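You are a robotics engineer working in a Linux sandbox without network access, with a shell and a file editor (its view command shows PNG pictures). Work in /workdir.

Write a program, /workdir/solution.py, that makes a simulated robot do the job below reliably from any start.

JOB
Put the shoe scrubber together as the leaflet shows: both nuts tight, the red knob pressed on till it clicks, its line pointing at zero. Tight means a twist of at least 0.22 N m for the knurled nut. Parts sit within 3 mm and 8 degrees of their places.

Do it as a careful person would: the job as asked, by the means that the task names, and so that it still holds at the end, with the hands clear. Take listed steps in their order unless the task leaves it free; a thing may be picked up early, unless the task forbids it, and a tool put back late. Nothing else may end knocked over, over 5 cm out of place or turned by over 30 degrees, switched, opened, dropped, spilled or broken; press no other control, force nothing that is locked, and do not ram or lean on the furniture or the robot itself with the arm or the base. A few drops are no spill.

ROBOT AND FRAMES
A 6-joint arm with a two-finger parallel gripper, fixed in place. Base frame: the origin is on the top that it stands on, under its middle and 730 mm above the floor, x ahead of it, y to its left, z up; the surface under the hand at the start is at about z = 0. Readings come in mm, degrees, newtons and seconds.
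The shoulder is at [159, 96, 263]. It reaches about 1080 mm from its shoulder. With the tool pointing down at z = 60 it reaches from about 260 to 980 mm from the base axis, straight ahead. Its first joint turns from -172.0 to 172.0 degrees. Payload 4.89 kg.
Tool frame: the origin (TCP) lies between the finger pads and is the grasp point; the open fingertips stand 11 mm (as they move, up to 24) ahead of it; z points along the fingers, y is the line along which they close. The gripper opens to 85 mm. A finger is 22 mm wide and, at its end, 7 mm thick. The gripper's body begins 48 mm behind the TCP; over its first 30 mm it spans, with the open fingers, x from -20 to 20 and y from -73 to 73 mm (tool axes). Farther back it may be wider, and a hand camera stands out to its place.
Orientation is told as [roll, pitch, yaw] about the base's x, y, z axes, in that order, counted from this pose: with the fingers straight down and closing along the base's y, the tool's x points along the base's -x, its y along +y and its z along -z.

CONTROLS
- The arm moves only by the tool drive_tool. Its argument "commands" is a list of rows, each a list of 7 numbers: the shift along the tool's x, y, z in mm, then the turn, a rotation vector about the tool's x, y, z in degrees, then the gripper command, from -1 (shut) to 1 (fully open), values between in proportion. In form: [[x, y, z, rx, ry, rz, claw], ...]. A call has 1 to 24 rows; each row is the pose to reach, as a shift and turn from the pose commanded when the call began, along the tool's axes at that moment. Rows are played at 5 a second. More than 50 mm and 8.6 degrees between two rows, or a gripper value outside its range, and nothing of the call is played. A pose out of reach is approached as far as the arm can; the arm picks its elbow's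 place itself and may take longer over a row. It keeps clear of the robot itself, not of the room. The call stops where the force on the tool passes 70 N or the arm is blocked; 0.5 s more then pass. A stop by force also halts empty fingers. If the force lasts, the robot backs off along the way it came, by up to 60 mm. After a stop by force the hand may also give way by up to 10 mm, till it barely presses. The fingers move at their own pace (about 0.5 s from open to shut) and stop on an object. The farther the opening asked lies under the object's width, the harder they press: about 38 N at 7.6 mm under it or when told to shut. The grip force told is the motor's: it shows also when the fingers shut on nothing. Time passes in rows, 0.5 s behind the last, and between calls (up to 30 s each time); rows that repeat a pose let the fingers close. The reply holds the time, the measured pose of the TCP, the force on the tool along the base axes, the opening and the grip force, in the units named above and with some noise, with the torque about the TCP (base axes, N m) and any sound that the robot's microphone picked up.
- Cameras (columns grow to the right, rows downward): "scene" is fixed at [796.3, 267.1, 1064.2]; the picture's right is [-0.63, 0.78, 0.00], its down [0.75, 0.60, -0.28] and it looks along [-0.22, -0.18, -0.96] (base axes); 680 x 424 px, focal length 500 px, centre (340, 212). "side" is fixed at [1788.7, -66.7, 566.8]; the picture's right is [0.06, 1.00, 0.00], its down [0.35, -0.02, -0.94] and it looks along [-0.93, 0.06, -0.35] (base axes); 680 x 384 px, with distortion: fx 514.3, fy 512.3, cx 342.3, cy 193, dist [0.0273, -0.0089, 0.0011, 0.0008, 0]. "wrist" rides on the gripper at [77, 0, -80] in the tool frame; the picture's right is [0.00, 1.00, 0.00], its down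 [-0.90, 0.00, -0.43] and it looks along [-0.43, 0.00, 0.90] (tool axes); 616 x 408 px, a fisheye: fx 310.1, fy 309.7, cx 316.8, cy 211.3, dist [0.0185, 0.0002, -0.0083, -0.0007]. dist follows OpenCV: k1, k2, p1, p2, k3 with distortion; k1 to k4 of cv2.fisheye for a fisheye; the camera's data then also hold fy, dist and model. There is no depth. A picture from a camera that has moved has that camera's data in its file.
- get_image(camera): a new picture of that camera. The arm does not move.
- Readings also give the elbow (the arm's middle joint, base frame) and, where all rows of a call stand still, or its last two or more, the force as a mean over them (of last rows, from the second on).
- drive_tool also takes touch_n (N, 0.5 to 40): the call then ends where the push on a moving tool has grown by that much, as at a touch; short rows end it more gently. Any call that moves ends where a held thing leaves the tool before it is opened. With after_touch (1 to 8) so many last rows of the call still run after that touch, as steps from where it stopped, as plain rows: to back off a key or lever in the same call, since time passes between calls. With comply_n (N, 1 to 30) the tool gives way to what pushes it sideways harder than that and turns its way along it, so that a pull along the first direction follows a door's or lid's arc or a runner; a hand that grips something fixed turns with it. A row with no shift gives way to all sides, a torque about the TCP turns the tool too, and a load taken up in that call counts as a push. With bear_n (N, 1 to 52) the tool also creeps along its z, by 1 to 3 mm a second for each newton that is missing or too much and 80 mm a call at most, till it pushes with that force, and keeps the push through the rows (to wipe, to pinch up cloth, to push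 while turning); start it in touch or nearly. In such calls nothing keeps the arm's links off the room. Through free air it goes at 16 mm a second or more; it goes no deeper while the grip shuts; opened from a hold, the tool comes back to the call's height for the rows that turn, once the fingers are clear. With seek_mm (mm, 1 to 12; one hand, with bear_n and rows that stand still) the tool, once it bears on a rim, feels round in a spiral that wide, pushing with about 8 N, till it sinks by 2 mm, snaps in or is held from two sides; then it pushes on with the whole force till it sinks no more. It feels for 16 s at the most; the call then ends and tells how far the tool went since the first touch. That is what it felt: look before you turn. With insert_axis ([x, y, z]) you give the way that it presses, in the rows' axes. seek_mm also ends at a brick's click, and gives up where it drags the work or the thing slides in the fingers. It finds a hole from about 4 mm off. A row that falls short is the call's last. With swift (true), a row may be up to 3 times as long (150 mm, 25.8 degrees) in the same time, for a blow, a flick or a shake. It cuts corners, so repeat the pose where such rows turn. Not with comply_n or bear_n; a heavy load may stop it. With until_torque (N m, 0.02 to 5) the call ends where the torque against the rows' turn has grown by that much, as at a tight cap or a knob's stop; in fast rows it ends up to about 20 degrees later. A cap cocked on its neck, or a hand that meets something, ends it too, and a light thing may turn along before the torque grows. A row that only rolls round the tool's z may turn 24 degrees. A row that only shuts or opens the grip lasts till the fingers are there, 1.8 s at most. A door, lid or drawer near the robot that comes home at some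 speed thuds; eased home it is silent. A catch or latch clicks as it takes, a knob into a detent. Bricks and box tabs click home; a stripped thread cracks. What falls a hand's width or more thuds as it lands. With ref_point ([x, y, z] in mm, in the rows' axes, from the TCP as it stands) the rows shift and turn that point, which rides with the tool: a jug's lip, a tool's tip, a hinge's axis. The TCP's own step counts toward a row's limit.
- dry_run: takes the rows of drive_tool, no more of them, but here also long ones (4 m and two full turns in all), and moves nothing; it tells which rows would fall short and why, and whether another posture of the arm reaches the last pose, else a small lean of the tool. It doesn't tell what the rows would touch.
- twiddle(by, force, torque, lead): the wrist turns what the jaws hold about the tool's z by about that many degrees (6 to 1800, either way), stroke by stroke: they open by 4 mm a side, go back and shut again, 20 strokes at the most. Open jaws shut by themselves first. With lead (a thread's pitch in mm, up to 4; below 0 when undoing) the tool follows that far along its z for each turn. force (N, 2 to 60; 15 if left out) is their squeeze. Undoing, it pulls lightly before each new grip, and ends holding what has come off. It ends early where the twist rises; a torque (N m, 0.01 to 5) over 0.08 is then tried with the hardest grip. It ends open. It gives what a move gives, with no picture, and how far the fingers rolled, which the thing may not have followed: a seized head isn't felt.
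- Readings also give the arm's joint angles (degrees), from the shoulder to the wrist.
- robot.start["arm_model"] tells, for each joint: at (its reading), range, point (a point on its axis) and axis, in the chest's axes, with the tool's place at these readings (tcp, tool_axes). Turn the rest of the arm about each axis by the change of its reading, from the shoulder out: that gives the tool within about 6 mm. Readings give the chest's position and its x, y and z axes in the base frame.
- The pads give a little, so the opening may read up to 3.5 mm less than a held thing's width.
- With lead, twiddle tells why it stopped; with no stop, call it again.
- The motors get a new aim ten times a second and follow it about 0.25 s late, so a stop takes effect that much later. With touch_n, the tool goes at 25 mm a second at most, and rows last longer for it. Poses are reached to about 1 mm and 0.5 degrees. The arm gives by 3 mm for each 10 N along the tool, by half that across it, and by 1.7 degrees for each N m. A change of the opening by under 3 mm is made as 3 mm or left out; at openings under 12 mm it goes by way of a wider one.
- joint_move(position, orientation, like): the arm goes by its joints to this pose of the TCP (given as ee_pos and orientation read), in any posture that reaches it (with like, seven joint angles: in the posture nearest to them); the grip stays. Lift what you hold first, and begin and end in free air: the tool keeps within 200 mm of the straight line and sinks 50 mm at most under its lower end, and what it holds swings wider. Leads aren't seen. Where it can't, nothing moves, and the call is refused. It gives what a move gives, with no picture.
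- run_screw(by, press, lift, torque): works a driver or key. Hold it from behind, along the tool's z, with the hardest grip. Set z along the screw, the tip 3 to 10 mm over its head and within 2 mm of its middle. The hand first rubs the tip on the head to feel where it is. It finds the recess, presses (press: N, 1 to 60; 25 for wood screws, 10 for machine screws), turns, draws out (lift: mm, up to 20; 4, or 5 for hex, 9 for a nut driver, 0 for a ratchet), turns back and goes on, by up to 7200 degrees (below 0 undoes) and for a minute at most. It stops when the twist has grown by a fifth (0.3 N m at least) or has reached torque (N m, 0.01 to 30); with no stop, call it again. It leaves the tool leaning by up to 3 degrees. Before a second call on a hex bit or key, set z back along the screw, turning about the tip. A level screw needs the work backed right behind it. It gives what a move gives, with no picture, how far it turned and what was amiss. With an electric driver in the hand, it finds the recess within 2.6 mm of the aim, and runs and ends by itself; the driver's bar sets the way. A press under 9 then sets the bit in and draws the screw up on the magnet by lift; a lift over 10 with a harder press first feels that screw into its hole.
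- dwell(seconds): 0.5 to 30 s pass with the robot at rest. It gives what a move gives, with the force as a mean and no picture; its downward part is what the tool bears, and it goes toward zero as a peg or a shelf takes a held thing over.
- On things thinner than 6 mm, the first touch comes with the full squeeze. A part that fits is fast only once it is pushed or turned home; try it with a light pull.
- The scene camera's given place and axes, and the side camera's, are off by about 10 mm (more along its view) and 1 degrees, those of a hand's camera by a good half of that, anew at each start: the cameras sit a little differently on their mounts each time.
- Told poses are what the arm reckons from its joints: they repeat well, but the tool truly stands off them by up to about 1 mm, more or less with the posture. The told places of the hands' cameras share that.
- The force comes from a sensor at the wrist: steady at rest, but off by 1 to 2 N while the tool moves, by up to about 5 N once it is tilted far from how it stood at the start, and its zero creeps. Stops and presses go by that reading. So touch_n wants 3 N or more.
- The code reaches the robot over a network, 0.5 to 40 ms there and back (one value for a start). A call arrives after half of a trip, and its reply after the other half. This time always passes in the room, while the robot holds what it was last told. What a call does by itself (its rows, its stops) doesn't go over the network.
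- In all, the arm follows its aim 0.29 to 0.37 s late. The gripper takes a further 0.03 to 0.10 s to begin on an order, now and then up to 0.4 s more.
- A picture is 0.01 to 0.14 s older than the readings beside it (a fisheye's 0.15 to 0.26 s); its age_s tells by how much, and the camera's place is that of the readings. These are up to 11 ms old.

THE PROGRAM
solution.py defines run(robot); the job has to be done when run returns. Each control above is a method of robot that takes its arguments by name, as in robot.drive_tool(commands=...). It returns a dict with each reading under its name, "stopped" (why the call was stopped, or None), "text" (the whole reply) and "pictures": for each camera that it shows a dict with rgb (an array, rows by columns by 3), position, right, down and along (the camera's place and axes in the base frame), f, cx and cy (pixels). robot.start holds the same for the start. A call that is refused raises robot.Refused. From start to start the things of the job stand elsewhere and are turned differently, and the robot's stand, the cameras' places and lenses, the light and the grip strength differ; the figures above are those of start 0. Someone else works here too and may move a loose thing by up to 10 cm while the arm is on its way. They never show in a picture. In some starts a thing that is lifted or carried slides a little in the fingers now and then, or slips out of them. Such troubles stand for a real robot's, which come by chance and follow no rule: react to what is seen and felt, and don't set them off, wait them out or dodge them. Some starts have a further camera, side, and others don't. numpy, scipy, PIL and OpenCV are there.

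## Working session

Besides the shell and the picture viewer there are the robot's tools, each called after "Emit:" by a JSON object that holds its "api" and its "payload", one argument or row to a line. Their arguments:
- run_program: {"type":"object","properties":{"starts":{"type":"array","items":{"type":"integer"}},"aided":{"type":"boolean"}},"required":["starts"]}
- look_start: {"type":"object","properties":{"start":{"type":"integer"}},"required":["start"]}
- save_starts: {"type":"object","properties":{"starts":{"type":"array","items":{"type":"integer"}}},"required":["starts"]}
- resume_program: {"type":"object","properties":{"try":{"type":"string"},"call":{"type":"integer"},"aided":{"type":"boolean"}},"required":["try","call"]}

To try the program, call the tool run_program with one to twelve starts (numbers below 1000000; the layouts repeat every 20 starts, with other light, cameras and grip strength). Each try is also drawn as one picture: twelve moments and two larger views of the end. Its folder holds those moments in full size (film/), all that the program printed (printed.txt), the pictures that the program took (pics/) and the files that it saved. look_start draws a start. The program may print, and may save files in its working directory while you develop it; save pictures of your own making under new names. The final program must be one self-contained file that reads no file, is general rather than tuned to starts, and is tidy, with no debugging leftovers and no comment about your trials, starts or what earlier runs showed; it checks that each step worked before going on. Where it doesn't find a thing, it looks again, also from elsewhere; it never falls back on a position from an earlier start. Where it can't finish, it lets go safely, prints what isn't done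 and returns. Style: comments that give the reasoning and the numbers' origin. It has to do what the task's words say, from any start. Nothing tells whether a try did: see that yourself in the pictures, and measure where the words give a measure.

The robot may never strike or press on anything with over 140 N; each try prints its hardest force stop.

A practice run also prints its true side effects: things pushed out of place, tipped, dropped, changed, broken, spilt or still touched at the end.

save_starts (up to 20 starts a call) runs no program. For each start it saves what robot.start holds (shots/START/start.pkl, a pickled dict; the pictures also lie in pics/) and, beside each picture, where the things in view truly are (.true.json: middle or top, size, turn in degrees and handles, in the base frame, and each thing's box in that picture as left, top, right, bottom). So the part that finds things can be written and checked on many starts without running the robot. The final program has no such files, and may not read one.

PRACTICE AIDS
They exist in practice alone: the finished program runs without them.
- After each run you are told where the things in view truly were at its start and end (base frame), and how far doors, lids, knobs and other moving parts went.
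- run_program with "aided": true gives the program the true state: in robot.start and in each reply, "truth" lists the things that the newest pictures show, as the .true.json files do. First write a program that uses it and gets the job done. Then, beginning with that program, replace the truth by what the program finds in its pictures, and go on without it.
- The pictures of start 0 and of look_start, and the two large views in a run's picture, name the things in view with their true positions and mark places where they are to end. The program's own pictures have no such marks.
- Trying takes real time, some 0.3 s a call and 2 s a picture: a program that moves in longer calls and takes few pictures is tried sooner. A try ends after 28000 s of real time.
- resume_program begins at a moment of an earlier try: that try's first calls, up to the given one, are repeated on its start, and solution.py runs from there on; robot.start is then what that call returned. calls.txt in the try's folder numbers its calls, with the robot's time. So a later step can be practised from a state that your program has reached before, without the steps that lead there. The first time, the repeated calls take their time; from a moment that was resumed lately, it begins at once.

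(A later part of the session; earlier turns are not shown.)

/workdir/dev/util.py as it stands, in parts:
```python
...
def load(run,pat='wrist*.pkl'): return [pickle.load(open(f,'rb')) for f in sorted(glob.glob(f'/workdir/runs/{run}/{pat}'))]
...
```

Emit:
{"api": "run_program", "payload": {
  "starts": [120,124,130,131,132,133,134,137,126,129],
  "aided": true
}}

```text
start 120: the program ran to its end; ended at 554 s after 344 calls; force stops 0; side effects: none; picture: runs/020_start120/film.png
truly, at the start (base frame, mm): scrubber base middle [563.0, 67.0, 82.0], turned 59.0 degrees; seal collar middle [401.0, 193.0, 11.0], turned 135.0 degrees; blue brush disc middle [817.0, -221.0, 17.0], turned 150.0 degrees; yellow brush disc middle [807.0, -75.0, 17.0], turned 130.0 degrees; white brush disc middle [312.0, 152.0, 17.0], turned 145.0 degrees; seal collar middle [474.0, 235.0, 11.0], turned -11.0 degrees; blue brush disc middle [252.0, 239.0, 17.0], turned 110.0 degrees; yellow brush disc middle [739.0, -150.0, 17.0], turned 143.0 degrees; white brush disc middle [886.0, -146.0, 17.0], turned 116.0 degrees; splash guard middle [716.0, -254.0, 59.0], turned 138.0 degrees; soap cup middle [319.0, 311.0, 27.0], turned 125.0 degrees; knurled nut middle [360.0, 252.0, 15.0], turned 125.0 degrees; knurled nut middle [414.0, 340.0, 15.0], turned 62.0 degrees; speed knob middle [374.0, 422.0, 10.0], turned 152.0 degrees; dark parts tray middle [346.0, 240.0, 6.0], turned 125.0 degrees; shoe scrubber leaflet middle [335.0, -169.0, 133.0], turned 141.0 degrees
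truly, at the end (base frame, mm): scrubber base middle [563.0, 67.0, 82.0], turned 59.0 degrees; blue brush disc middle [591.0, 86.0, 85.0], turned 149.0 degrees; yellow brush disc middle [591.0, 86.0, 111.0], turned 149.0 degrees; white brush disc middle [524.0, -26.0, 137.0], turned 149.0 degrees; blue brush disc middle [524.0, -26.0, 85.0], turned 61.0 degrees; yellow brush disc middle [524.0, -26.0, 111.0], turned 150.0 degrees; white brush disc middle [591.0, 86.0, 137.0], turned 149.0 degrees; splash guard middle [716.0, -254.0, 59.0], turned 138.0 degrees; soap cup middle [319.0, 311.0, 27.0], turned 125.0 degrees; knurled nut middle [360.0, 252.0, 15.0], turned 125.0 degrees; knurled nut middle [414.0, 340.0, 15.0], turned 62.0 degrees; speed knob middle [374.0, 422.0, 10.0], turned 152.0 degrees; shoe scrubber leaflet middle [335.0, -169.0, 133.0], turned 141.0 degrees; dark parts tray middle [346.0, 240.0, 6.0], turned 125.0 degrees
Attempt 1: the white brush disc is not home in its seat.
Stopped, as no white brush disc was found. Not fitted: white brush disc, knurled nut, knurled nut, splash guard, speed knob, soap cup.

start 124: the program ran to its end; ended at 1098 s after 498 calls; force stops 0; side effects: none; picture: runs/020_start124/film.png
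truly, at the start (base frame, mm): scrubber base middle [621.0, 55.0, 82.0], turned 42.0 degrees; seal collar middle [383.0, 226.0, 11.0], turned 148.0 degrees; blue brush disc middle [820.0, -243.0, 17.0], turned 140.0 degrees; yellow brush disc middle [835.0, -97.0, 17.0], turned 120.0 degrees; white brush disc middle [307.0, 165.0, 17.0], turned 158.0 degrees; seal collar middle [433.0, 282.0, 11.0], turned 123.0 degrees; blue brush disc middle [228.0, 236.0, 17.0], turned 123.0 degrees; yellow brush disc middle [755.0, -159.0, 17.0], turned 133.0 degrees; white brush disc middle [900.0, -180.0, 17.0], turned 106.0 degrees; splash guard middle [715.0, -258.0, 59.0], turned 128.0 degrees; soap cup middle [276.0, 321.0, 27.0], turned 138.0 degrees; knurled nut middle [330.0, 273.0, 15.0], turned 138.0 degrees; knurled nut middle [379.0, 329.0, 15.0], turned 138.0 degrees; speed knob middle [457.0, 433.0, 10.0], turned -171.0 degrees; shoe scrubber leaflet middle [345.0, -193.0, 133.0], turned 125.0 degrees; dark parts tray middle [319.0, 259.0, 6.0], turned 138.0 degrees
truly, at the end (base frame, mm): scrubber base middle [620.0, 55.0, 82.0], turned 42.0 degrees; seal collar middle [555.0, -23.0, 65.0], turned 134.0 degrees; blue brush disc middle [652.0, 64.0, 85.0], turned -137.0 degrees; yellow brush disc middle [652.0, 64.0, 111.0], turned 131.0 degrees; white brush disc middle [555.0, -22.0, 137.0], turned 132.0 degrees; seal collar middle [652.0, 65.0, 65.0], turned 133.0 degrees; blue brush disc middle [555.0, -23.0, 85.0], turned 44.0 degrees; yellow brush disc middle [555.0, -22.0, 111.0], turned 135.0 degrees; white brush disc middle [652.0, 65.0, 137.0], turned 132.0 degrees; splash guard middle [553.0, 78.0, 113.0], turned -138.0 degrees; soap cup middle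 [685.0, 169.0, 81.0], turned -30.0 degrees; knurled nut middle [652.0, 64.0, 161.0], turned 95.0 degrees; knurled nut middle [555.0, -22.0, 161.0], turned 78.0 degrees; speed knob middle [739.0, 108.0, 70.0], turned 45.0 degrees; shoe scrubber leaflet middle [345.0, -193.0, 133.0], turned 125.0 degrees; dark brush tray middle [803.0, -189.0, 9.0], turned 128.0 degrees
Attempt 1: the white brush disc is not home in its seat.
Attempt 1: the splash guard would not go into its seat.
The shoe scrubber is put together.

start 130: the program ran to its end; ended at 1090 s after 503 calls; force stops 0; side effects: none; picture: runs/020_start130/film.png
truly, at the start (base frame, mm): scrubber base middle [228.0, -530.0, 82.0], turned -17.0 degrees; seal collar middle [265.0, -740.0, 11.0], turned -79.0 degrees; blue brush disc middle [289.0, -141.0, 17.0], turned -74.0 degrees; yellow brush disc middle [193.0, -253.0, 17.0], turned -94.0 degrees; white brush disc middle [361.0, -756.0, 17.0], turned -69.0 degrees; seal collar middle [190.0, -741.0, 11.0], turned -104.0 degrees; blue brush disc middle [363.0, -862.0, 17.0], turned -104.0 degrees; yellow brush disc middle [295.0, -247.0, 17.0], turned -81.0 degrees; white brush disc middle [187.0, -147.0, 17.0], turned -108.0 degrees; splash guard middle [384.0, -188.0, 59.0], turned -86.0 degrees; soap cup middle [267.0, -883.0, 27.0], turned -89.0 degrees; knurled nut middle [266.0, -812.0, 15.0], turned -89.0 degrees; knurled nut middle [191.0, -813.0, 15.0], turned -89.0 degrees; speed knob middle [-23.0, -893.0, 10.0], turned -115.0 degrees; dark parts tray middle [284.0, -810.0, 6.0], turned -89.0 degrees
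truly, at the end (base frame, mm): scrubber base middle [228.0, -529.0, 82.0], turned -17.0 degrees; seal collar middle [128.0, -513.0, 65.0], turned -106.0 degrees; blue brush disc middle [252.0, -551.0, 85.0], turned -109.0 degrees; yellow brush disc middle [252.0, -551.0, 111.0], turned -104.0 degrees; white brush disc middle [128.0, -513.0, 137.0], turned -106.0 degrees; seal collar middle [252.0, -551.0, 65.0], turned -105.0 degrees; blue brush disc middle [128.0, -513.0, 85.0], turned -107.0 degrees; yellow brush disc middle [128.0, -513.0, 111.0], turned -108.0 degrees; white brush disc middle [252.0, -551.0, 137.0], turned 163.0 degrees; splash guard middle [213.0, -456.0, 113.0], turned -17.0 degrees; soap cup middle [267.0, -883.0, 27.0], turned -89.0 degrees; knurled nut middle [252.0, -551.0, 161.0], turned -85.0 degrees; knurled nut middle [128.0, -513.0, 161.0], turned -98.0 degrees; speed knob middle [334.0, -604.0, 70.0], turned -17.0 degrees; dark parts tray middle [284.0, -810.0, 6.0], turned -89.0 degrees; shoe scrubber leaflet middle [607.0, -533.0, 133.0], turned -76.0 degrees
Attempt 1: the blue brush disc is not where it was.
Stopped, as no soap cup was found. Not fitted: soap cup.

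start 131: the program ran to its end; ended at 1081 s after 493 calls; force stops 0; side effects: none; picture: runs/020_start131/film.png
truly, at the start (base frame, mm): scrubber base middle [475.0, 455.0, 82.0], turned -86.0 degrees; seal collar middle [258.0, 432.0, 11.0], turned -170.0 degrees; blue brush disc middle [858.0, 413.0, 17.0], turned -175.0 degrees; yellow brush disc middle [765.0, 526.0, 17.0], turned 165.0 degrees; white brush disc middle [242.0, 336.0, 17.0], turned -160.0 degrees; seal collar middle [258.0, 507.0, 11.0], turned 165.0 degrees; blue brush disc middle [136.0, 336.0, 17.0], turned 165.0 degrees; yellow brush disc middle [753.0, 425.0, 17.0], turned 178.0 degrees; white brush disc middle [870.0, 514.0, 17.0], turned 151.0 degrees; splash guard middle [795.0, 327.0, 59.0], turned 173.0 degrees; soap cup middle [115.0, 432.0, 27.0], turned -180.0 degrees; knurled nut middle [186.0, 432.0, 15.0], turned -180.0 degrees; knurled nut middle [187.0, 527.0, 15.0], turned 144.0 degrees; speed knob middle [51.0, 606.0, 10.0], turned -67.0 degrees; shoe scrubber leaflet middle [421.0, 138.0, 133.0], turned 179.0 degrees
truly, at the end (base frame, mm): scrubber base middle [474.0, 455.0, 82.0], turned -86.0 degrees; seal collar middle [453.0, 554.0, 65.0], turned -175.0 degrees; blue brush disc middle [462.0, 424.0, 85.0], turned -176.0 degrees; yellow brush disc middle [462.0, 425.0, 111.0], turned -175.0 degrees; white brush disc middle [453.0, 554.0, 137.0], turned -175.0 degrees; seal collar middle [462.0, 424.0, 65.0], turned -175.0 degrees; blue brush disc middle [452.0, 554.0, 85.0], turned -176.0 degrees; yellow brush disc middle [453.0, 554.0, 111.0], turned -175.0 degrees; white brush disc middle [462.0, 424.0, 137.0], turned -177.0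 degrees; splash guard middle [533.0, 494.0, 113.0], turned -86.0 degrees; soap cup middle [525.0, 334.0, 81.0], turned -146.0 degrees; knurled nut middle [462.0, 424.0, 161.0], turned 147.0 degrees; knurled nut middle [453.0, 554.0, 161.0], turned 121.0 degrees; speed knob middle [443.0, 329.0, 70.0], turned -88.0 degrees; shoe scrubber leaflet middle [421.0, 138.0, 133.0], turned 179.0 degrees; dark parts tray middle [188.0, 414.0, 6.0], turned -180.0 degrees
The shoe scrubber is put together.

start 132: the program crashed; ended at 2 s after 2 calls; force stops 0; side effects: none; picture: runs/020_start132/film.png
truly, at the start (base frame, mm): scrubber base middle [234.0, -498.0, 82.0], turned 171.0 degrees; seal collar middle [200.0, -776.0, 11.0], turned 38.0 degrees; blue brush disc middle [295.0, -156.0, 17.0], turned -81.0 degrees; yellow brush disc middle [188.0, -258.0, 17.0], turned -101.0 degrees; white brush disc middle [363.0, -757.0, 17.0], turned -70.0 degrees; seal collar middle [229.0, -659.0, 7.0], turned -126.0 degrees; blue brush disc middle [363.0, -863.0, 17.0], turned -105.0 degrees; yellow brush disc middle [290.0, -262.0, 17.0], turned -88.0 degrees; white brush disc middle [193.0, -152.0, 17.0], turned -115.0 degrees; splash guard middle [384.0, -213.0, 59.0], turned -93.0 degrees; soap cup middle [267.0, -883.0, 27.0], turned -90.0 degrees; knurled nut middle [267.0, -812.0, 15.0], turned -90.0 degrees; knurled nut middle [84.0, -816.0, 11.0], turned -87.0 degrees; speed knob middle [14.0, -845.0, 10.0], turned 145.0 degrees
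truly, at the end (base frame, mm): scrubber base middle [234.0, -498.0, 82.0], turned 171.0 degrees; seal collar middle [200.0, -776.0, 11.0], turned 38.0 degrees; blue brush disc middle [295.0, -156.0, 17.0], turned -81.0 degrees; yellow brush disc middle [188.0, -258.0, 17.0], turned -101.0 degrees; white brush disc middle [363.0, -757.0, 17.0], turned -70.0 degrees; seal collar middle [229.0, -659.0, 7.0], turned -126.0 degrees; blue brush disc middle [363.0, -863.0, 17.0], turned -105.0 degrees; yellow brush disc middle [290.0, -262.0, 17.0], turned -88.0 degrees; white brush disc middle [193.0, -152.0, 17.0], turned -115.0 degrees; splash guard middle [384.0, -213.0, 59.0], turned -93.0 degrees; soap cup middle [267.0, -883.0, 27.0], turned -90.0 degrees; knurled nut middle [267.0, -812.0, 15.0], turned -90.0 degrees; knurled nut middle [84.0, -816.0, 11.0], turned -87.0 degrees; speed knob middle [14.0, -845.0, 10.0], turned 145.0 degrees
Attempt 1: the arm was held up on its way.
Traceback (most recent call last):
  File "solution.py", line 1780, in run
    job.assemble()
    ~~~~~~~~~~~~^^
  File "solution.py", line 1755, in assemble
    self.persist(self.prepare)
    ~~~~~~~~~~~~^^^^^^^^^^^^^^
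  File "solution.py", line 1744, in persist
    self.back_off()
    ~~~~~~~~~~~~~^^
  File "solution.py", line 1735, in back_off
    if bench.beside_base(arm.at) < 20:
       ~~~~~~~~~~~~~~~~~^^^^^^^^
  File "solution.py", line 1055, in beside_base
    return Block(self.base, np.inf, 0, BASE_HALF).distance(point)
           ~~~~~^^^^^^^^^^^^^^^^^^^^^^^^^^^^^^^^^
  File "solution.py", line 786, in __init__
    self.to_own, self.top = inverse(upright(*frame[:2, 3], 0, yaw_of(frame))), top
                                             ~~~~~^^^^^^^
TypeError: 'NoneType' object is not subscriptable

start 133: the program crashed; ended at 2 s after 2 calls; force stops 0; side effects: none; picture: runs/020_start133/film.png
truly, at the start (base frame, mm): scrubber base middle [309.0, -438.0, 82.0], turned -162.0 degrees; seal collar middle [318.0, -730.0, 11.0], turned -90.0 degrees; blue brush disc middle [321.0, -107.0, 17.0], turned -72.0 degrees; yellow brush disc middle [231.0, -223.0, 17.0], turned -92.0 degrees; white brush disc middle [410.0, -763.0, 17.0], turned -80.0 degrees; seal collar middle [244.0, -717.0, 11.0], turned -115.0 degrees; blue brush disc middle [392.0, -867.0, 17.0], turned -115.0 degrees; yellow brush disc middle [332.0, -213.0, 17.0], turned -79.0 degrees; white brush disc middle [220.0, -118.0, 17.0], turned -106.0 degrees; splash guard middle [418.0, -150.0, 59.0], turned -84.0 degrees; soap cup middle [294.0, -871.0, 27.0], turned -100.0 degrees; knurled nut middle [306.0, -801.0, 15.0], turned -100.0 degrees; knurled nut middle [232.0, -788.0, 15.0], turned -100.0 degrees; speed knob middle [204.0, -870.0, 14.0], turned 59.0 degrees
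truly, at the end (base frame, mm): scrubber base middle [309.0, -438.0, 82.0], turned -162.0 degrees; seal collar middle [318.0, -730.0, 11.0], turned -90.0 degrees; blue brush disc middle [321.0, -107.0, 17.0], turned -72.0 degrees; yellow brush disc middle [231.0, -223.0, 17.0], turned -92.0 degrees; white brush disc middle [410.0, -763.0, 17.0], turned -80.0 degrees; seal collar middle [244.0, -717.0, 11.0], turned -115.0 degrees; blue brush disc middle [392.0, -867.0, 17.0], turned -115.0 degrees; yellow brush disc middle [332.0, -213.0, 17.0], turned -79.0 degrees; white brush disc middle [220.0, -118.0, 17.0], turned -106.0 degrees; splash guard middle [418.0, -150.0, 59.0], turned -84.0 degrees; soap cup middle [294.0, -871.0, 27.0], turned -100.0 degrees; knurled nut middle [306.0, -801.0, 15.0], turned -100.0 degrees; knurled nut middle [232.0, -788.0, 15.0], turned -100.0 degrees; speed knob middle [204.0, -870.0, 14.0], turned 59.0 degrees
Attempt 1: the arm was held up on its way.
Traceback (most recent call last):
  File "solution.py", line 1780, in run
    job.assemble()
    ~~~~~~~~~~~~^^
  File "solution.py", line 1755, in assemble
    self.persist(self.prepare)
    ~~~~~~~~~~~~^^^^^^^^^^^^^^
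  File "solution.py", line 1744, in persist
    self.back_off()
    ~~~~~~~~~~~~~^^
  File "solution.py", line 1735, in back_off
    if bench.beside_base(arm.at) < 20:
       ~~~~~~~~~~~~~~~~~^^^^^^^^
  File "solution.py", line 1055, in beside_base
    return Block(self.base, np.inf, 0, BASE_HALF).distance(point)
           ~~~~~^^^^^^^^^^^^^^^^^^^^^^^^^^^^^^^^^
  File "solution.py", line 786, in __init__
    self.to_own, self.top = inverse(upright(*frame[:2, 3], 0, yaw_of(frame))), top
                                             ~~~~~^^^^^^^
TypeError: 'NoneType' object is not subscriptable

start 134: the program ran to its end; ended at 1010 s after 458 calls; force stops 0; side effects: none; picture: runs/020_start134/film.png
truly, at the start (base frame, mm): scrubber base middle [230.0, -495.0, 82.0], turned -172.0 degrees; seal collar middle [273.0, -758.0, 11.0], turned -79.0 degrees; blue brush disc middle [290.0, -149.0, 17.0], turned -77.0 degrees; yellow brush disc middle [189.0, -256.0, 17.0], turned -97.0 degrees; white brush disc middle [369.0, -774.0, 17.0], turned -69.0 degrees; seal collar middle [198.0, -758.0, 11.0], turned -104.0 degrees; blue brush disc middle [370.0, -880.0, 17.0], turned -104.0 degrees; yellow brush disc middle [291.0, -255.0, 17.0], turned -84.0 degrees; white brush disc middle [188.0, -150.0, 17.0], turned -111.0 degrees; splash guard middle [383.0, -200.0, 59.0], turned -89.0 degrees; soap cup middle [274.0, -901.0, 27.0], turned -89.0 degrees; knurled nut middle [274.0, -830.0, 15.0], turned -89.0 degrees; knurled nut middle [110.0, -874.0, 11.0], turned -95.0 degrees; speed knob middle [57.0, -818.0, 10.0], turned 159.0 degrees; dark brush tray middle [271.0, -202.0, 9.0], turned -89.0 degrees; shoe scrubber leaflet middle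 [581.0, -608.0, 133.0], turned -85.0 degrees
truly, at the end (base frame, mm): scrubber base middle [230.0, -494.0, 82.0], turned -172.0 degrees; seal collar middle [199.0, -484.0, 65.0], turned -82.0 degrees; blue brush disc middle [198.0, -484.0, 85.0], turned -82.0 degrees; yellow brush disc middle [198.0, -484.0, 111.0], turned -82.0 degrees; white brush disc middle [327.0, -466.0, 137.0], turned -81.0 degrees; seal collar middle [327.0, -466.0, 65.0], turned -169.0 degrees; blue brush disc middle [327.0, -466.0, 85.0], turned -82.0 degrees; yellow brush disc middle [327.0, -466.0, 111.0], turned -82.0 degrees; white brush disc middle [198.0, -484.0, 137.0], turned -171.0 degrees; splash guard middle [273.0, -550.0, 113.0], turned -172.0 degrees; soap cup middle [113.0, -552.0, 81.0], turned -7.0 degrees; knurled nut middle [198.0, -484.0, 161.0], turned -102.0 degrees; knurled nut middle [327.0, -466.0, 161.0], turned -85.0 degrees; speed knob middle [102.0, -471.0, 70.0], turned -172.0 degrees; shoe scrubber leaflet middle [581.0, -608.0, 133.0], turned -85.0 degrees; dark brush tray middle [271.0, -202.0, 9.0], turned -89.0 degrees
The shoe scrubber is put together.

start 137: the program ran to its end; ended at 1001 s after 452 calls; force stops 0; side effects: none; picture: runs/020_start137/film.png
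truly, at the start (base frame, mm): scrubber base middle [232.0, -483.0, 82.0], turned -160.0 degrees; seal collar middle [275.0, -748.0, 11.0], turned -84.0 degrees; blue brush disc middle [306.0, -147.0, 17.0], turned -81.0 degrees; yellow brush disc middle [199.0, -247.0, 17.0], turned -101.0 degrees; white brush disc middle [369.0, -771.0, 17.0], turned -74.0 degrees; seal collar middle [202.0, -727.0, 11.0], turned -71.0 degrees; blue brush disc middle [363.0, -877.0, 17.0], turned -109.0 degrees; yellow brush disc middle [300.0, -252.0, 17.0], turned -88.0 degrees; white brush disc middle [205.0, -141.0, 17.0], turned -115.0 degrees; splash guard middle [395.0, -205.0, 59.0], turned -93.0 degrees; soap cup middle [265.0, -891.0, 27.0], turned -94.0 degrees; knurled nut middle [270.0, -820.0, 15.0], turned -94.0 degrees; knurled nut middle [4.0, -833.0, 11.0], turned -108.0 degrees; speed knob middle [200.0, -869.0, 14.0], turned -26.0 degrees
truly, at the end (base frame, mm): scrubber base middle [232.0, -482.0, 82.0], turned -160.0 degrees; seal collar middle [321.0, -435.0, 65.0], turned -70.0 degrees; blue brush disc middle [199.0, -479.0, 85.0], turned -70.0 degrees; yellow brush disc middle [199.0, -480.0, 111.0], turned -160.0 degrees; white brush disc middle [321.0, -435.0, 137.0], turned -70.0 degrees; seal collar middle [199.0, -479.0, 65.0], turned -72.0 degrees; blue brush disc middle [321.0, -435.0, 85.0], turned -69.0 degrees; yellow brush disc middle [321.0, -435.0, 111.0], turned -70.0 degrees; white brush disc middle [199.0, -480.0, 137.0], turned -162.0 degrees; splash guard middle [286.0, -528.0, 113.0], turned -160.0 degrees; soap cup middle [130.0, -564.0, 81.0], turned 1.0 degrees; knurled nut middle [199.0, -479.0, 161.0], turned -97.0 degrees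; knurled nut middle [321.0, -435.0, 161.0], turned -92.0 degrees; speed knob middle [102.0, -487.0, 70.0], turned -160.0 degrees; shoe scrubber leaflet middle [586.0, -568.0, 133.0], turned -89.0 degrees; dark brush tray middle [283.0, -198.0, 9.0], turned -93.0 degrees
Attempt 1: the yellow brush disc is not where it was.
The shoe scrubber is put together.

start 126: the program ran to its end; ended at 1074 s after 487 calls; force stops 0; side effects: none; picture: runs/020_start126/film.png
truly, at the start (base frame, mm): scrubber base middle [470.0, 470.0, 82.0], turned 102.0 degrees; seal collar middle [260.0, 426.0, 11.0], turned -171.0 degrees; blue brush disc middle [868.0, 408.0, 17.0], turned -169.0 degrees; yellow brush disc middle [764.0, 512.0, 17.0], turned 171.0 degrees; white brush disc middle [241.0, 330.0, 17.0], turned -161.0 degrees; seal collar middle [262.0, 501.0, 11.0], turned 164.0 degrees; blue brush disc middle [135.0, 333.0, 17.0], turned 164.0 degrees; yellow brush disc middle [762.0, 410.0, 17.0], turned -176.0 degrees; white brush disc middle [870.0, 510.0, 17.0], turned 157.0 degrees; splash guard middle [813.0, 317.0, 59.0], turned 179.0 degrees; soap cup middle [117.0, 429.0, 27.0], turned 179.0 degrees; knurled nut middle [188.0, 428.0, 15.0], turned 179.0 degrees; knurled nut middle [178.0, 687.0, 11.0], turned -22.0 degrees; speed knob middle [119.0, 504.0, 14.0], turned -146.0 degrees; dark parts tray middle [190.0, 410.0, 6.0], turned 179.0 degrees
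truly, at the end (base frame, mm): scrubber base middle [470.0, 470.0, 82.0], turned 102.0 degrees; seal collar middle [505.0, 375.0, 65.0], turned -166.0 degrees; blue brush disc middle [504.0, 375.0, 85.0], turned -168.0 degrees; yellow brush disc middle [477.0, 502.0, 111.0], turned -167.0 degrees; white brush disc middle [505.0, 375.0, 137.0], turned -168.0 degrees; seal collar middle [477.0, 502.0, 65.0], turned -167.0 degrees; blue brush disc middle [478.0, 502.0, 85.0], turned -168.0 degrees; yellow brush disc middle [504.0, 375.0, 111.0], turned -168.0 degrees; white brush disc middle [477.0, 502.0, 137.0], turned -168.0 degrees; splash guard middle [417.0, 422.0, 113.0], turned -78.0 degrees; soap cup middle [403.0, 583.0, 81.0], turned 41.0 degrees; knurled nut middle [477.0, 502.0, 161.0], turned 148.0 degrees; knurled nut middle [504.0, 375.0, 161.0], turned -77.0 degrees; speed knob middle [483.0, 600.0, 70.0], turned 102.0 degrees; dark parts tray middle [190.0, 410.0, 6.0], turned 179.0 degrees; shoe scrubber leaflet middle [386.0, 114.0, 133.0], turned -171.0 degrees
Attempt 1: the seal collar is not where it was.
The shoe scrubber is put together.

start 129: the program ran to its end; ended at 1242 s after 573 calls; force stops 0; side effects: none; picture: runs/020_start129/film.png
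truly, at the start (base frame, mm): scrubber base middle [337.0, 43.0, 82.0], turned 96.0 degrees; seal collar middle [328.0, -210.0, 11.0], turned -89.0 degrees; blue brush disc middle [321.0, 429.0, 17.0], turned -74.0 degrees; yellow brush disc middle [226.0, 316.0, 17.0], turned -94.0 degrees; white brush disc middle [420.0, -241.0, 17.0], turned -79.0 degrees; seal collar middle [254.0, -198.0, 11.0], turned -114.0 degrees; blue brush disc middle [404.0, -346.0, 17.0], turned -114.0 degrees; yellow brush disc middle [328.0, 323.0, 17.0], turned -81.0 degrees; white brush disc middle [219.0, 422.0, 17.0], turned -108.0 degrees; splash guard middle [416.0, 382.0, 59.0], turned -86.0 degrees; soap cup middle [306.0, -351.0, 27.0], turned -99.0 degrees; knurled nut middle [317.0, -281.0, 15.0], turned -99.0 degrees; knurled nut middle [221.0, -277.0, 15.0], turned -130.0 degrees; speed knob middle [230.0, -353.0, 14.0], turned -164.0 degrees; shoe scrubber leaflet middle [633.0, -1.0, 133.0], turned -82.0 degrees
truly, at the end (base frame, mm): scrubber base middle [336.0, 43.0, 82.0], turned 96.0 degrees; seal collar middle [360.0, -55.0, 65.0], turned -84.0 degrees; blue brush disc middle [347.0, 74.0, 85.0], turned -175.0 degrees; yellow brush disc middle [360.0, -55.0, 111.0], turned -176.0 degrees; white brush disc middle [360.0, -55.0, 137.0], turned -85.0 degrees; seal collar middle [347.0, 75.0, 65.0], turned -85.0 degrees; blue brush disc middle [360.0, -55.0, 85.0], turned -84.0 degrees; yellow brush disc middle [348.0, 75.0, 111.0], turned -84.0 degrees; white brush disc middle [348.0, 75.0, 137.0], turned -174.0 degrees; splash guard middle [278.0, 3.0, 113.0], turned -84.0 degrees; soap cup middle [283.0, 163.0, 81.0], turned -114.0 degrees; knurled nut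 middle [360.0, -55.0, 161.0], turned -83.0 degrees; knurled nut middle [347.0, 74.0, 161.0], turned -53.0 degrees; speed knob middle [364.0, 171.0, 70.0], turned 93.0 degrees; shoe scrubber leaflet middle [633.0, -1.0, 133.0], turned -82.0 degrees
Attempt 1: the splash guard would not go into its seat.
Attempt 2: the splash guard would not go into its seat.
The shoe scrubber is put together.
```

```bash
cd /workdir/runs && cat 020_start132/log.txt 020_start133/log.txt | cut -c1-330; python - <<'E'
import pickle
for s in (12,13,32,33):
    st=pickle.load(open(f'/workdir/shots/{s}/start.pkl','rb')); print(s,st['ee_pos'],st['orientation'],st['joint angles'])
E
echo; grep -n -B45 'TROUBLE' 020_start120/log.txt | grep -v PIC | cut -c1-250
```

```text
  #1 drive 5  t 0.9 [-207.6, -747.8, 254.8] [-0.1, 0.1, 0.0] F [-0.6, 0.1, -0.1] Tz -0.01 w 85.1 0.0 j -119.4 44.3 -119.4  {'out of reach, approached as far as the arm can': "row 1 (row 1: the arm would meet the robot's body; short by 13.0 mm and 0.0 degrees)"}
  #2 drive 1  t 1.7 [-207.6, -748.0, 245.0] [-0.1, 0.1, 0.0] F [0.3, -0.2, 0.3] Tz 0.01 w 85.1 0.1 j -119.4 44.6 -119.4  
TROUBLE the arm was held up on its way
  #1 drive 4  t 0.9 [-25.7, -645.8, 270.1] [0.0, 0.0, 0.0] F [-0.6, 0.3, -1.0] Tz -0.01 w 85.0 0.1 j -109.4 23.7 -109.4  {'out of reach, approached as far as the arm can': "row 1 (row 1: the arm would meet the robot's body; short by 20.0 mm and 0.0 degrees)"}
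  #2 drive 1  t 1.8 [-25.8, -645.6, 268.9] [0.0, 0.0, 0.0] F [0.5, -0.2, -0.8] Tz 0.0 w 85.0 0.1 j -109.4 23.8 -109.4  
TROUBLE the arm was held up on its way
12 [256.6, -374.8, 279.0] [0.0, 0.0, 0.1] [-80.8, -7.4, 0.0, 122.0, 114.6, 90.0, -80.8]
13 [300.0, -512.9, 302.1] [0.0, 0.0, 0.0] [-78.6, 11.2, 0.0, 99.1, 110.3, 90.0, -78.6]
32 [-117.0, -766.9, 307.4] [-0.1, -0.1, -0.1] [-112.8, 42.0, 0.0, 52.3, 94.3, 89.9, -112.8]
33 [132.4, -532.3, 330.5] [0.0, 0.0, 0.0] [-96.7, 6.0, 0.0, 100.7, 106.8, 90.0, -96.7]

357-  #212 dry every row is in reach
358-grip white brush disc 1 330 0
359-  #213 drive 10  t 319.2 [885.5, -145.4, 74.5] [-0.1, -0.2, -30.3] F [0.81, -0.12, -0.18] Tz 0.0 w 52.5 0.0 j -19.2 60.1 11.2  
361-measure [ 886.13 -145.01   28.39] 25.8 0.66 tilted 0.8 0.68 newest 0.62 ERR [ 0.1  1.  -1.6] yaw -0 tilt 0
362-  #215 drive 7 {'touch_n': 10} t 321.3 [885.5, -145.4, 42.1] [-0.1, -0.1, -29.8] F [0.0, 0.1, 0.0] Tz 0.0 w 52.5 0.0 j -19.2 62.4 10.7  
363-  #216 drive 3  t 322.5 [885.9, -144.4, 42.2] [-0.1, -0.2, -29.8] F [-0.16, -0.02, -0.15] Tz 0.02 w 52.5 0.1 j -19.1 62.4 10.8  
364-  #217 drive 4  t 324.1 [886.4, -144.6, 42.1] [-0.1, 0.1, -29.8] F [0.39, -0.32, -0.22] Tz 0.01 w 31.4 37.7 j -19.1 62.7 10.8  
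366-gripped [ 0.85  1.06 -0.01  0.    0.    0.5 ] 0.72 ERR [ 0.4  1.3 -1.6] yaw 0 tilt 0
367-  #219 drive 8  t 326.3 [885.8, -145.3, 91.4] [0.4, 0.1, -30.3] F [-0.06, -0.49, -1.04] Tz -0.01 w 31.4 37.5 j -19.3 59.1 11.1  
369-held [ 0.16 -0.1   0.27  0.16  0.21 -0.  ] 1.0 1.0 ERR [ 0.1  0.7 -2. ] yaw -0 tilt 1
370-  #221 drive 19  t 330.9 [591.4, 86.2, 232.5] [-0.3, -0.1, 2.5] F [0.46, -0.69, -0.27] Tz 0.0 w 31.4 38.1 j -5.1 11.8 -7.6  
372-held [-0.27 -0.32 -0.27  0.15  0.16  0.  ] 1.0 1.0 ERR [ 0.3  0.6 -1.2] yaw 1 tilt 0
373-follow_base [-0.31  0.06 -0.12  0.01] 0.96 147
374-  #223 drive 7 {'touch_n': 12.0} t 333.1 [591.0, 85.5, 213.0] [0.1, -0.2, 3.5] F [0.68, -0.17, 0.11] Tz 0.03 w 31.4 37.4 j -5.4 13.2 -8.9  
376-held [ 0.03  0.09 -0.18 -0.19 -0.39 -0.  ] 0.96 0.96 ERR [-0.2  1.1 -1.9] yaw 1 tilt 1
377-follow_base [ 0.14  0.18 -0.17 -0.01] 0.97 145
378-  #225 drive 3  t 334.4 [591.1, 85.7, 214.6] [-0.3, 0.0, 2.9] F [0.48, -0.4, -0.42] Tz 0.0 w 31.4 37.9 j -5.1 13.2 -8.0  
379-  #226 drive 14 {'touch_n': 12.0} t 337.8 [591.1, 85.9, 172.3] [0.1, -0.2, 2.8] F [-0.4, -1.3, 0.1] Tz 0.01 w 31.4 37.4 j -5.3 16.8 -8.1  
380-feed (0, 0, 0) [  0.1   -0.18 158.37  -0.21] False
381-  #227 drive 3 {'touch_n': 12.0} t 339.0 [591.0, 86.3, 162.0] [-0.4, 0.0, 2.9] F [-0.2, -0.1, 0.0] Tz 0.01 w 31.4 37.5 j -5.0 17.9 -7.9  
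382-lower 148.10622582681657 False
383-  #228 drive 4  t 340.6 [590.9, 86.3, 162.0] [-0.4, 0.0, 2.9] F [-0.12, -0.01, 0.13] Tz 0.02 w 44.5 0.0 j -5.0 17.9 -7.9  
384-  #229 drive 8  t 342.8 [591.0, 86.5, 220.4] [0.3, 0.0, 14.2] F [0.67, -0.24, 0.42] Tz 0.01 w 44.5 0.1 j -5.3 12.7 -19.6  
386-follow_base [ 0.23 -0.02 -0.06 -0.04] 0.95 154
387-seated white brush disc [-0.16  0.37 -0.2   0.  ] 0.5 36 ERR [ 0.5  0.7 -0.2] yaw 0 tilt 0
388-  #231 drive 12  t 345.9 [590.7, 86.6, 220.0] [-0.1, 0.1, -30.6] F [0.74, -0.25, -0.02] Tz 0.0 w 44.5 0.0 j -5.1 12.8 25.5  
390-follow_base [-0.12 -0.45  0.03  0.1 ] 0.92 177
391-seated white brush disc [-0.09  0.5  -0.65  0.  ] 0.5 38 ERR [ 0.7  0.6 -0.6] yaw 0 tilt 0
392-  #233 drive 12  t 348.9 [590.5, 86.6, 219.9] [0.0, -0.1, -75.7] F [0.36, -0.38, 0.14] Tz -0.01 w 44.5 0.1 j -5.1 12.7 70.6  
394-follow_base [-0.44  0.22  0.1  -0.02] 0.86 161
395-seated white brush disc [ 0.42  0.37 -0.55  0.  ] 0.42 36 ERR [ 0.7  0.7 -0.4] yaw 0 tilt 0
396-  #235 drive 16  t 352.8 [590.8, 86.0, 235.5] [-0.1, -0.1, -0.1] F [0.0, 0.2, -0.15] Tz -0.01 w 44.5 0.1 j -5.2 11.5 -5.1  
397-  #236 drive 4  t 354.4 [590.8, 86.0, 235.5] [-0.1, -0.1, -0.1] F [-0.08, 0.18, -0.21] Tz -0.01 w 20.5 0.2 j -5.2 11.5 -5.1  
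398-  #237 drive 4  t 355.8 [590.6, 85.9, 223.9] [-0.1, -0.1, -0.1] F [0.48, 0.18, -0.08] Tz 0.0 w 20.5 0.1 j -5.2 12.3 -5.1  
399-  #238 drive 19 {'touch_n': 12.0} t 360.2 [591.5, 85.9, 173.5] [0.0, 0.2, -0.1] F [-0.8, -0.1, 9.8] Tz 0.0 w 20.5 0.2 j -5.2 16.9 -5.1  
400-  #239 drive 8  t 362.4 [590.6, 86.3, 230.8] [0.1, 0.3, -0.1] F [0.31, -0.05, -0.61] Tz -0.02 w 20.5 0.1 j -5.2 11.9 -5.1  
401-  #240 drive 4  t 363.8 [591.8, 85.9, 235.2] [0.1, 0.3, -0.1] F [0.12, -0.17, -0.37] Tz -0.01 w 20.5 0.0 j -5.3 11.8 -5.1  
402:TROUBLE the white brush disc is not home in its seat
```

```bash
cd /workdir/runs && awk '/seated speed knob/{f=1} f' 020_start130/log.txt | grep -v 'dry\|drive' | cut -c1-200 | head -70; grep -h 'seen soap\|seen speed' 020_start130/log.txt | head -20
```

```text
seated speed knob [ 0.26  0.06  0.64 -0.78] 1.0 57 ERR [ 0.3  0.7 -0.2] yaw -1 tilt 0
  #426 PIC wrist126
  #428 PIC wrist127
  seen soap cup 0.31 [ 267.12 -878.6 ] fit [ 266.97 -880.51   46.97] 0.38 ERR [-0.   2.5 -3. ] yaw 0 tilt 0
  seen seal collar 0.36 [ 164.62 -906.1 ] fit [ 162.79 -907.56   15.93] 0.18 ERR [ -89.2 -356.6  -56.1] yaw 14 tilt 0
  seen seal collar 0.32 [ 402.12 -903.6 ] fit [ 401.52 -904.6    16.97] 0.24 ERR [ 149.5 -353.6  -55. ] yaw 20 tilt 0
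  #429 PIC scene128
  #431 PIC wrist129
  #433 PIC wrist130
  #435 PIC wrist131
  #437 PIC wrist132
  seen seal collar 0.42 [ 396.26 -279.48] fit [ 397.45 -277.91   14.24] 0.28 ERR [145.5 273.1 -57.8] yaw 20 tilt 0
  seen seal collar 0.31 [ 528.76 -471.98] fit [ 528.33 -472.97   15.04] 0.38 ERR [276.3  78.  -57. ] yaw -43 tilt 0
  #439 PIC wrist133
  #441 PIC wrist134
  seen seal collar 0.48 [ 392.41 -278.33] fit [ 393.1  -278.59   16.09] 0.32 ERR [141.1 272.4 -55.9] yaw 19 tilt 0
  seen seal collar 0.43 [384.91 -93.33] fit [387.67 -94.54  16.17] 0.43 ERR [135.7 456.5 -55.8] yaw 19 tilt 0
  #443 PIC wrist135
  #445 PIC wrist136
  #447 PIC wrist137
  #449 PIC wrist138
  #451 PIC wrist139
  #453 PIC wrist140
  seen soap cup 0.62 [ 263.57 -874.68] fit [ 263.49 -874.98   47.84] 0.24 ERR [-3.5  8.  -2.2] yaw 0 tilt 0
  seen seal collar 0.36 [ 163.57 -904.68] fit [ 164.57 -904.2    16.66] 0.23 ERR [ -87.4 -353.2  -55.3] yaw 14 tilt 0
  #455 PIC wrist141
  #457 PIC wrist142
  seen soap cup 0.66 [ 264.91 -875.83] fit [ 265.12 -877.45   48.56] 0.26 ERR [-1.9  5.6 -1.4] yaw 0 tilt 0
  seen seal collar 0.36 [ 402.41 -903.33] fit [ 402.12 -903.49   16.71] 0.3 ERR [ 150.1 -352.5  -55.3] yaw 17 tilt 0
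  seen seal collar 0.35 [ 164.91 -905.83] fit [ 163.92 -906.67   16.84] 0.22 ERR [ -88.1 -355.7  -55.2] yaw 11 tilt 0
  #459 PIC wrist143
  #461 PIC wrist144
  seen soap cup 0.54 [ 268.76 -872.18] fit [ 268.91 -873.13   48.42] 0.2 ERR [ 1.9  9.9 -1.6] yaw 0 tilt 0
  seen seal collar 0.43 [ 566.26 -599.68] fit [ 566.43 -600.31   16.08] 0.33 ERR [314.4 -49.3 -55.9] yaw -30 tilt 0
  seen seal collar 0.32 [ 403.76 -902.18] fit [ 402.77 -902.1    15.74] 0.27 ERR [ 150.8 -351.1  -56.3] yaw 19 tilt 0
  #463 PIC wrist145
  #465 PIC wrist146
  #467 PIC wrist147
  #469 PIC wrist148
  #471 PIC wrist149
  #473 PIC wrist150
  #475 PIC wrist151
  #477 PIC wrist152
  seen seal collar 0.42 [392.41 -92.82] fit [391.6  -92.15  17.12] 0.36 ERR [139.6 458.9 -54.9] yaw 20 tilt 0
  #479 PIC wrist153
  #481 PIC wrist154
  seen seal collar 0.43 [392.41 -90.83] fit [390.84 -88.1   16.66] 0.4 ERR [138.8 462.9 -55.3] yaw 18 tilt 0
  #483 PIC wrist155
  #485 PIC wrist156
  #487 PIC wrist157
  #489 PIC wrist158
  seen seal collar 0.32 [ 168.05 -906.93] fit [ 167.77 -908.92   16.38] 0.19 ERR [ -84.2 -357.9  -55.6] yaw 14 tilt 0
  #491 PIC wrist159
  #493 PIC wrist160
  seen knurled nut 0.31 [ 269.91 -888.01] fit [ 268.77 -887.69   24.13] 0.18 ERR [  16.8 -336.7 -147.9] yaw 0 tilt 0
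  #495 PIC wrist161
  #497 PIC wrist162
  seen soap cup 0.57 [ 272.41 -876.34] fit [ 271.95 -876.41   48.13] 0.24 ERR [ 5.   6.6 -1.9] yaw 0 tilt 0
  seen knurled nut 0.31 [ 262.41 -883.84] fit [ 262.5  -884.36   23.96] 0.15 ERR [  10.5 -333.4 -148. ] yaw 0 tilt 0
  #499 PIC wrist163
  #501 PIC wrist164
  seen seal collar 0.35 [ 395.72 -903.01] fit [ 398.18 -902.75   14.84] 0.3 ERR [ 146.2 -351.8  -57.2] yaw 16 tilt 0
  #503 PIC wrist165
  seen soap cup 0.62 [ 265.05 -874.21] fit [ 265.32 -874.33   48.12] 0.24 ERR [-1.7  8.7 -1.9] yaw 0 tilt 0
  seen soap cup 0.66 [ 262.01 -875.33] fit [ 262.07 -875.57   48.17] 0.23 ERR [-4.9  7.4 -1.8] yaw 0 tilt 0
  seen speed knob 0.79 [ -20.49 -885.33] fit [ -20.91 -888.15   23.73] 0.83 ERR [2.1 4.8 3.7] yaw -1 tilt 0
  seen soap cup 0.31 [ 265.92 -878.56] fit [ 265.73 -880.64   46.96] 0.41 ERR [-1.3  2.4 -3. ] yaw 0 tilt 0
  seen soap cup 0.33 [ 266.79 -879.64] fit [ 266.05 -882.66   47.66] 0.74 ERR [-1.   0.3 -2.3] yaw 0 tilt 0
  seen soap cup 0.58 [ 268.16 -873.28] fit [ 267.92 -874.2    48.6 ] 0.24 ERR [ 0.9  8.8 -1.4] yaw 0 tilt 0
  seen soap cup 0.35 [ 264.84 -877.65] fit [ 265.46 -880.28   47.35] 0.38 ERR [-1.5  2.7 -2.7] yaw 0 tilt 0
  seen speed knob 0.89 [ -22.66 -887.65] fit [ -21.69 -889.84   21.92] 0.79 ERR [1.3 3.2 1.9] yaw -1 tilt 0
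  seen soap cup 0.33 [ 267.84 -879.33] fit [ 267.12 -881.1    47.01] 0.42 ERR [ 0.1  1.9 -3. ] yaw 0 tilt 0
  seen speed knob 0.9 [ -21.69 -887.34] fit [ -22.64 -890.7    21.73] 0.96 ERR [0.4 2.3 1.7] yaw -0 tilt 0
  seen soap cup 0.31 [ 267.12 -878.6 ] fit [ 266.97 -880.51   46.97] 0.38 ERR [-0.   2.5 -3. ] yaw 0 tilt 0
  seen soap cup 0.62 [ 263.57 -874.68] fit [ 263.49 -874.98   47.84] 0.24 ERR [-3.5  8.  -2.2] yaw 0 tilt 0
  seen soap cup 0.66 [ 264.91 -875.83] fit [ 265.12 -877.45   48.56] 0.26 ERR [-1.9  5.6 -1.4] yaw 0 tilt 0
  seen soap cup 0.54 [ 268.76 -872.18] fit [ 268.91 -873.13   48.42] 0.2 ERR [ 1.9  9.9 -1.6] yaw 0 tilt 0
  seen soap cup 0.57 [ 272.41 -876.34] fit [ 271.95 -876.41   48.13] 0.24 ERR [ 5.   6.6 -1.9] yaw 0 tilt 0
```

```bash
cd /workdir/runs && for s in 124 129; do echo == $s; awk '/^grip splash/{f=1} /^grip speed/{f=0} f' 020_start$s/log.txt | grep -v 'dry\|PIC\|  #' | cut -c1-170; done
```

```text
== 124
grip splash guard 4 307.63353620543387 0
measure [ 714.43 -258.34  113.35] 127.7 0.75 tilted 3.0 0.79 newest 0.83 ERR [-0.6 -0.3 -0.7] yaw -0 tilt 0
grip splash guard 4 307.6967332368632 0
measure [ 714.28 -258.49  113.1 ] 127.6 0.93 tilted 2.0 0.98 newest 1.0 ERR [-0.7 -0.5 -0.9] yaw -0 tilt 0
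gripped [ 2.69 -0.79 -0.   -0.    0.   -0.27] 1.0 ERR [-1.7  1.1 -0.9] yaw -1 tilt 0
held [ 0.13  0.4   0.    0.   -0.   -0.04] 0.8 0.8 ERR [-1.1  0.9 -1.1] yaw -0 tilt 1
held [-0.13  0.39  0.   -0.   -0.    0.05] 0.58 0.58 ERR [-1.8 -2.2 -1.6] yaw -0 tilt 0
follow_base [-0.14  0.07 -0.   -0.01] 1.0 10
held [ 0.33 -0.36  0.    0.   -0.    0.17] 0.72 0.72 ERR [-1.9 -2.1 -1.3] yaw -0 tilt 0
follow_base [ 0.   -0.25 -0.   -0.05] 1.0 18
feed (0, 0, 0) [ -0.41   0.09 173.69   0.22] True
feed (0, 0, 0) [ -0.2    0.23 173.5    0.02] True
feed (0, -1.3, 0) [ -0.04  -1.39 173.23   0.02] True
feed (0, 1.3, 0) [ -0.4    1.04 173.31   0.12] True
feed (2.5, 0, 0) [  2.43   0.   172.94   0.12] True
feed (-2.5, 0, 0) [ -1.95  -0.2  173.1   -0.08] True
TROUBLE the splash guard would not go into its seat
refind_base [620.79  53.97  -0.63] 41.79191121013891 0.9378378378378378 370
held [-0.01  0.38 -0.   -0.    0.   -0.27] 0.64 0.64 ERR [-4.5 -4.5 -3.8] yaw -1 tilt 6
follow_base [0.47 0.17 0.   0.02] 1.0 10
stood guard -0.5720811956919931 False
gripped [-4.57 -0.25 -0.   -0.    0.   -0.45] 0.91 ERR [ 0.3 -0.8 -0.6] yaw -1 tilt 0
held [ 0.14  0.13  0.    0.   -0.   -0.24] 0.91 0.91 ERR [ 0.7 -0.8 -0.8] yaw -0 tilt 0
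follow_base [ 0.    0.33 -0.    0.03] 0.5 12
feed (0, 0, 0) [  0.04   0.34 168.04   0.02] False
follow_base [ 0.76  0.57  0.22 -0.23] 0.84 100
seated splash guard [-0.51 -0.6  -0.13  0.03] 0.71 35 ERR [ 0.7 -0.7 -0.5] yaw -0 tilt 0
  seen speed knob 0.95 [456.22 433.89] fit [457.38 433.04  21.42] 0.76 ERR [0.4 0.  1.4] yaw 5 tilt 0
  seen seal collar 0.31 [328.72 411.39] fit [328.74 411.37  14.5 ] 0.18 ERR [-323.3  346.4  -57.5] yaw -2 tilt 0
== 129
grip splash guard 6 93.60670718296302 0
measure [416.29 381.75 114.28] 93.6 0.86 tilted 1.7 0.92 newest 0.76 ERR [ 0.3 -0.2  0.3] yaw -0 tilt 0
grip splash guard 6 93.55563810041211 0
measure [416.01 381.82 114.25] 93.5 0.84 tilted 1.4 0.84 newest 0.88 ERR [ 0.  -0.2  0.3] yaw -0 tilt 0
gripped [-0.1   0.35 -0.    0.   -0.    0.02] 0.75 ERR [ 0.7 -0.3  0.3] yaw -0 tilt 0
held [ 0.73  0.06 -0.    0.   -0.   -0.14] 0.86 0.86 ERR [-0.   1.3  0. ] yaw -1 tilt 0
held [-0.52 -0.21  0.   -0.    0.    0.08] 0.86 0.86 ERR [-0.2  0.4 -0.3] yaw -1 tilt 1
follow_base [-0.17 -0.26  0.   -0.  ] 1.0 8
held [ 0.24 -0.09  0.   -0.    0.    0.07] 0.77 0.77 ERR [ 0.1  0.4 -0.3] yaw -0 tilt 1
follow_base [0.   0.05 0.   0.  ] 1.0 18
feed (0, 0, 0) [ -0.85  -0.35 180.85   0.13] True
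feed (0, 0, 0) [  0.3   -0.97 173.69  -0.17] True
feed (0, -1.3, 0) [ -0.    -1.01 173.82  -0.07] True
feed (0, 1.3, 0) [  0.18   0.75 173.81  -0.17] True
feed (2.5, 0, 0) [  2.43   0.23 173.58   0.13] True
feed (-2.5, 0, 0) [ -2.41  -0.   173.5    0.13] True
TROUBLE the splash guard would not go into its seat
refind_base [336.7   43.32  -0.34] 95.4483945421755 0.8405405405405405 370
held [-1.16 -0.03  0.   -0.    0.   -0.21] 0.91 0.91 ERR [ 0.4 -3.9 -2.7] yaw 0 tilt 6
follow_base [0.35 0.08 0.02 0.08] 0.89 28
stood guard 0.0661655583523384 True
gripped [ 0.9   0.51 -0.    0.   -0.    0.28] 1.0 ERR [-0.4 -0.8 -0.3] yaw -0 tilt 0
held [-0.22 -0.44  0.   -0.    0.   -0.03] 1.0 1.0 ERR [ 0.1 -0.4 -0. ] yaw -0 tilt 0
follow_base [-0.    0.13  0.    0.01] 1.0 18
feed (0, 0, 0) [ -0.79  -0.16 181.74  -0.15] True
feed (0, 0, 0) [  0.2   -0.29 179.8    0.05] True
feed (0, -1.3, 0) [  0.22  -1.03 174.71  -0.05] True
feed (0, 1.3, 0) [ -0.15   0.29 174.6    0.15] True
feed (2.5, 0, 0) [  2.91  -0.34 174.53   0.05] True
feed (-2.5, 0, 0) [ -3.19  -0.1  174.17  -0.05] True
TROUBLE the splash guard would not go into its seat
refind_base [336.59  43.46  -0.88] 95.52591133877647 0.8378378378378378 370
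held [-0.21  0.09 -0.    0.   -0.   -0.05] 1.0 1.0 ERR [-0.2 -1.4  2. ] yaw -0 tilt 2
follow_base [0.21 0.04 0.02 0.16] 0.68 38
stood guard 3.145548539679538 True
gripped [-0.44 -0.47 -0.    0.   -0.    0.04] 1.0 ERR [-0.3 -0.1 -0.9] yaw -0 tilt 0
held [ 0.21 -0.01  0.   -0.    0.   -0.01] 1.0 1.0 ERR [ 0.4 -0.7 -0.9] yaw -0 tilt 0
follow_base [ 0.    0.17  0.   -0.12] 1.0 18
feed (0, 0, 0) [  0.09  -0.13 168.2    0.02] False
follow_base [ 0.31 -0.56  0.1  -0.17] 0.86 79
seated splash guard [-0.39  0.35 -0.08  0.02] 0.73 37 ERR [ 0.4 -0.2 -0.8] yaw -0 tilt 0
  seen speed knob 0.95 [ 229.96 -350.86] fit [ 230.24 -353.36   24.23] 0.66 ERR [ 0.2 -0.4  0.2] yaw 8 tilt 0
  seen seal collar 0.36 [ 437.46 -395.86] fit [ 436.57 -398.94   16.9 ] 0.21 ERR [  76.6 -343.9  -55.1] yaw -11 tilt 0
```

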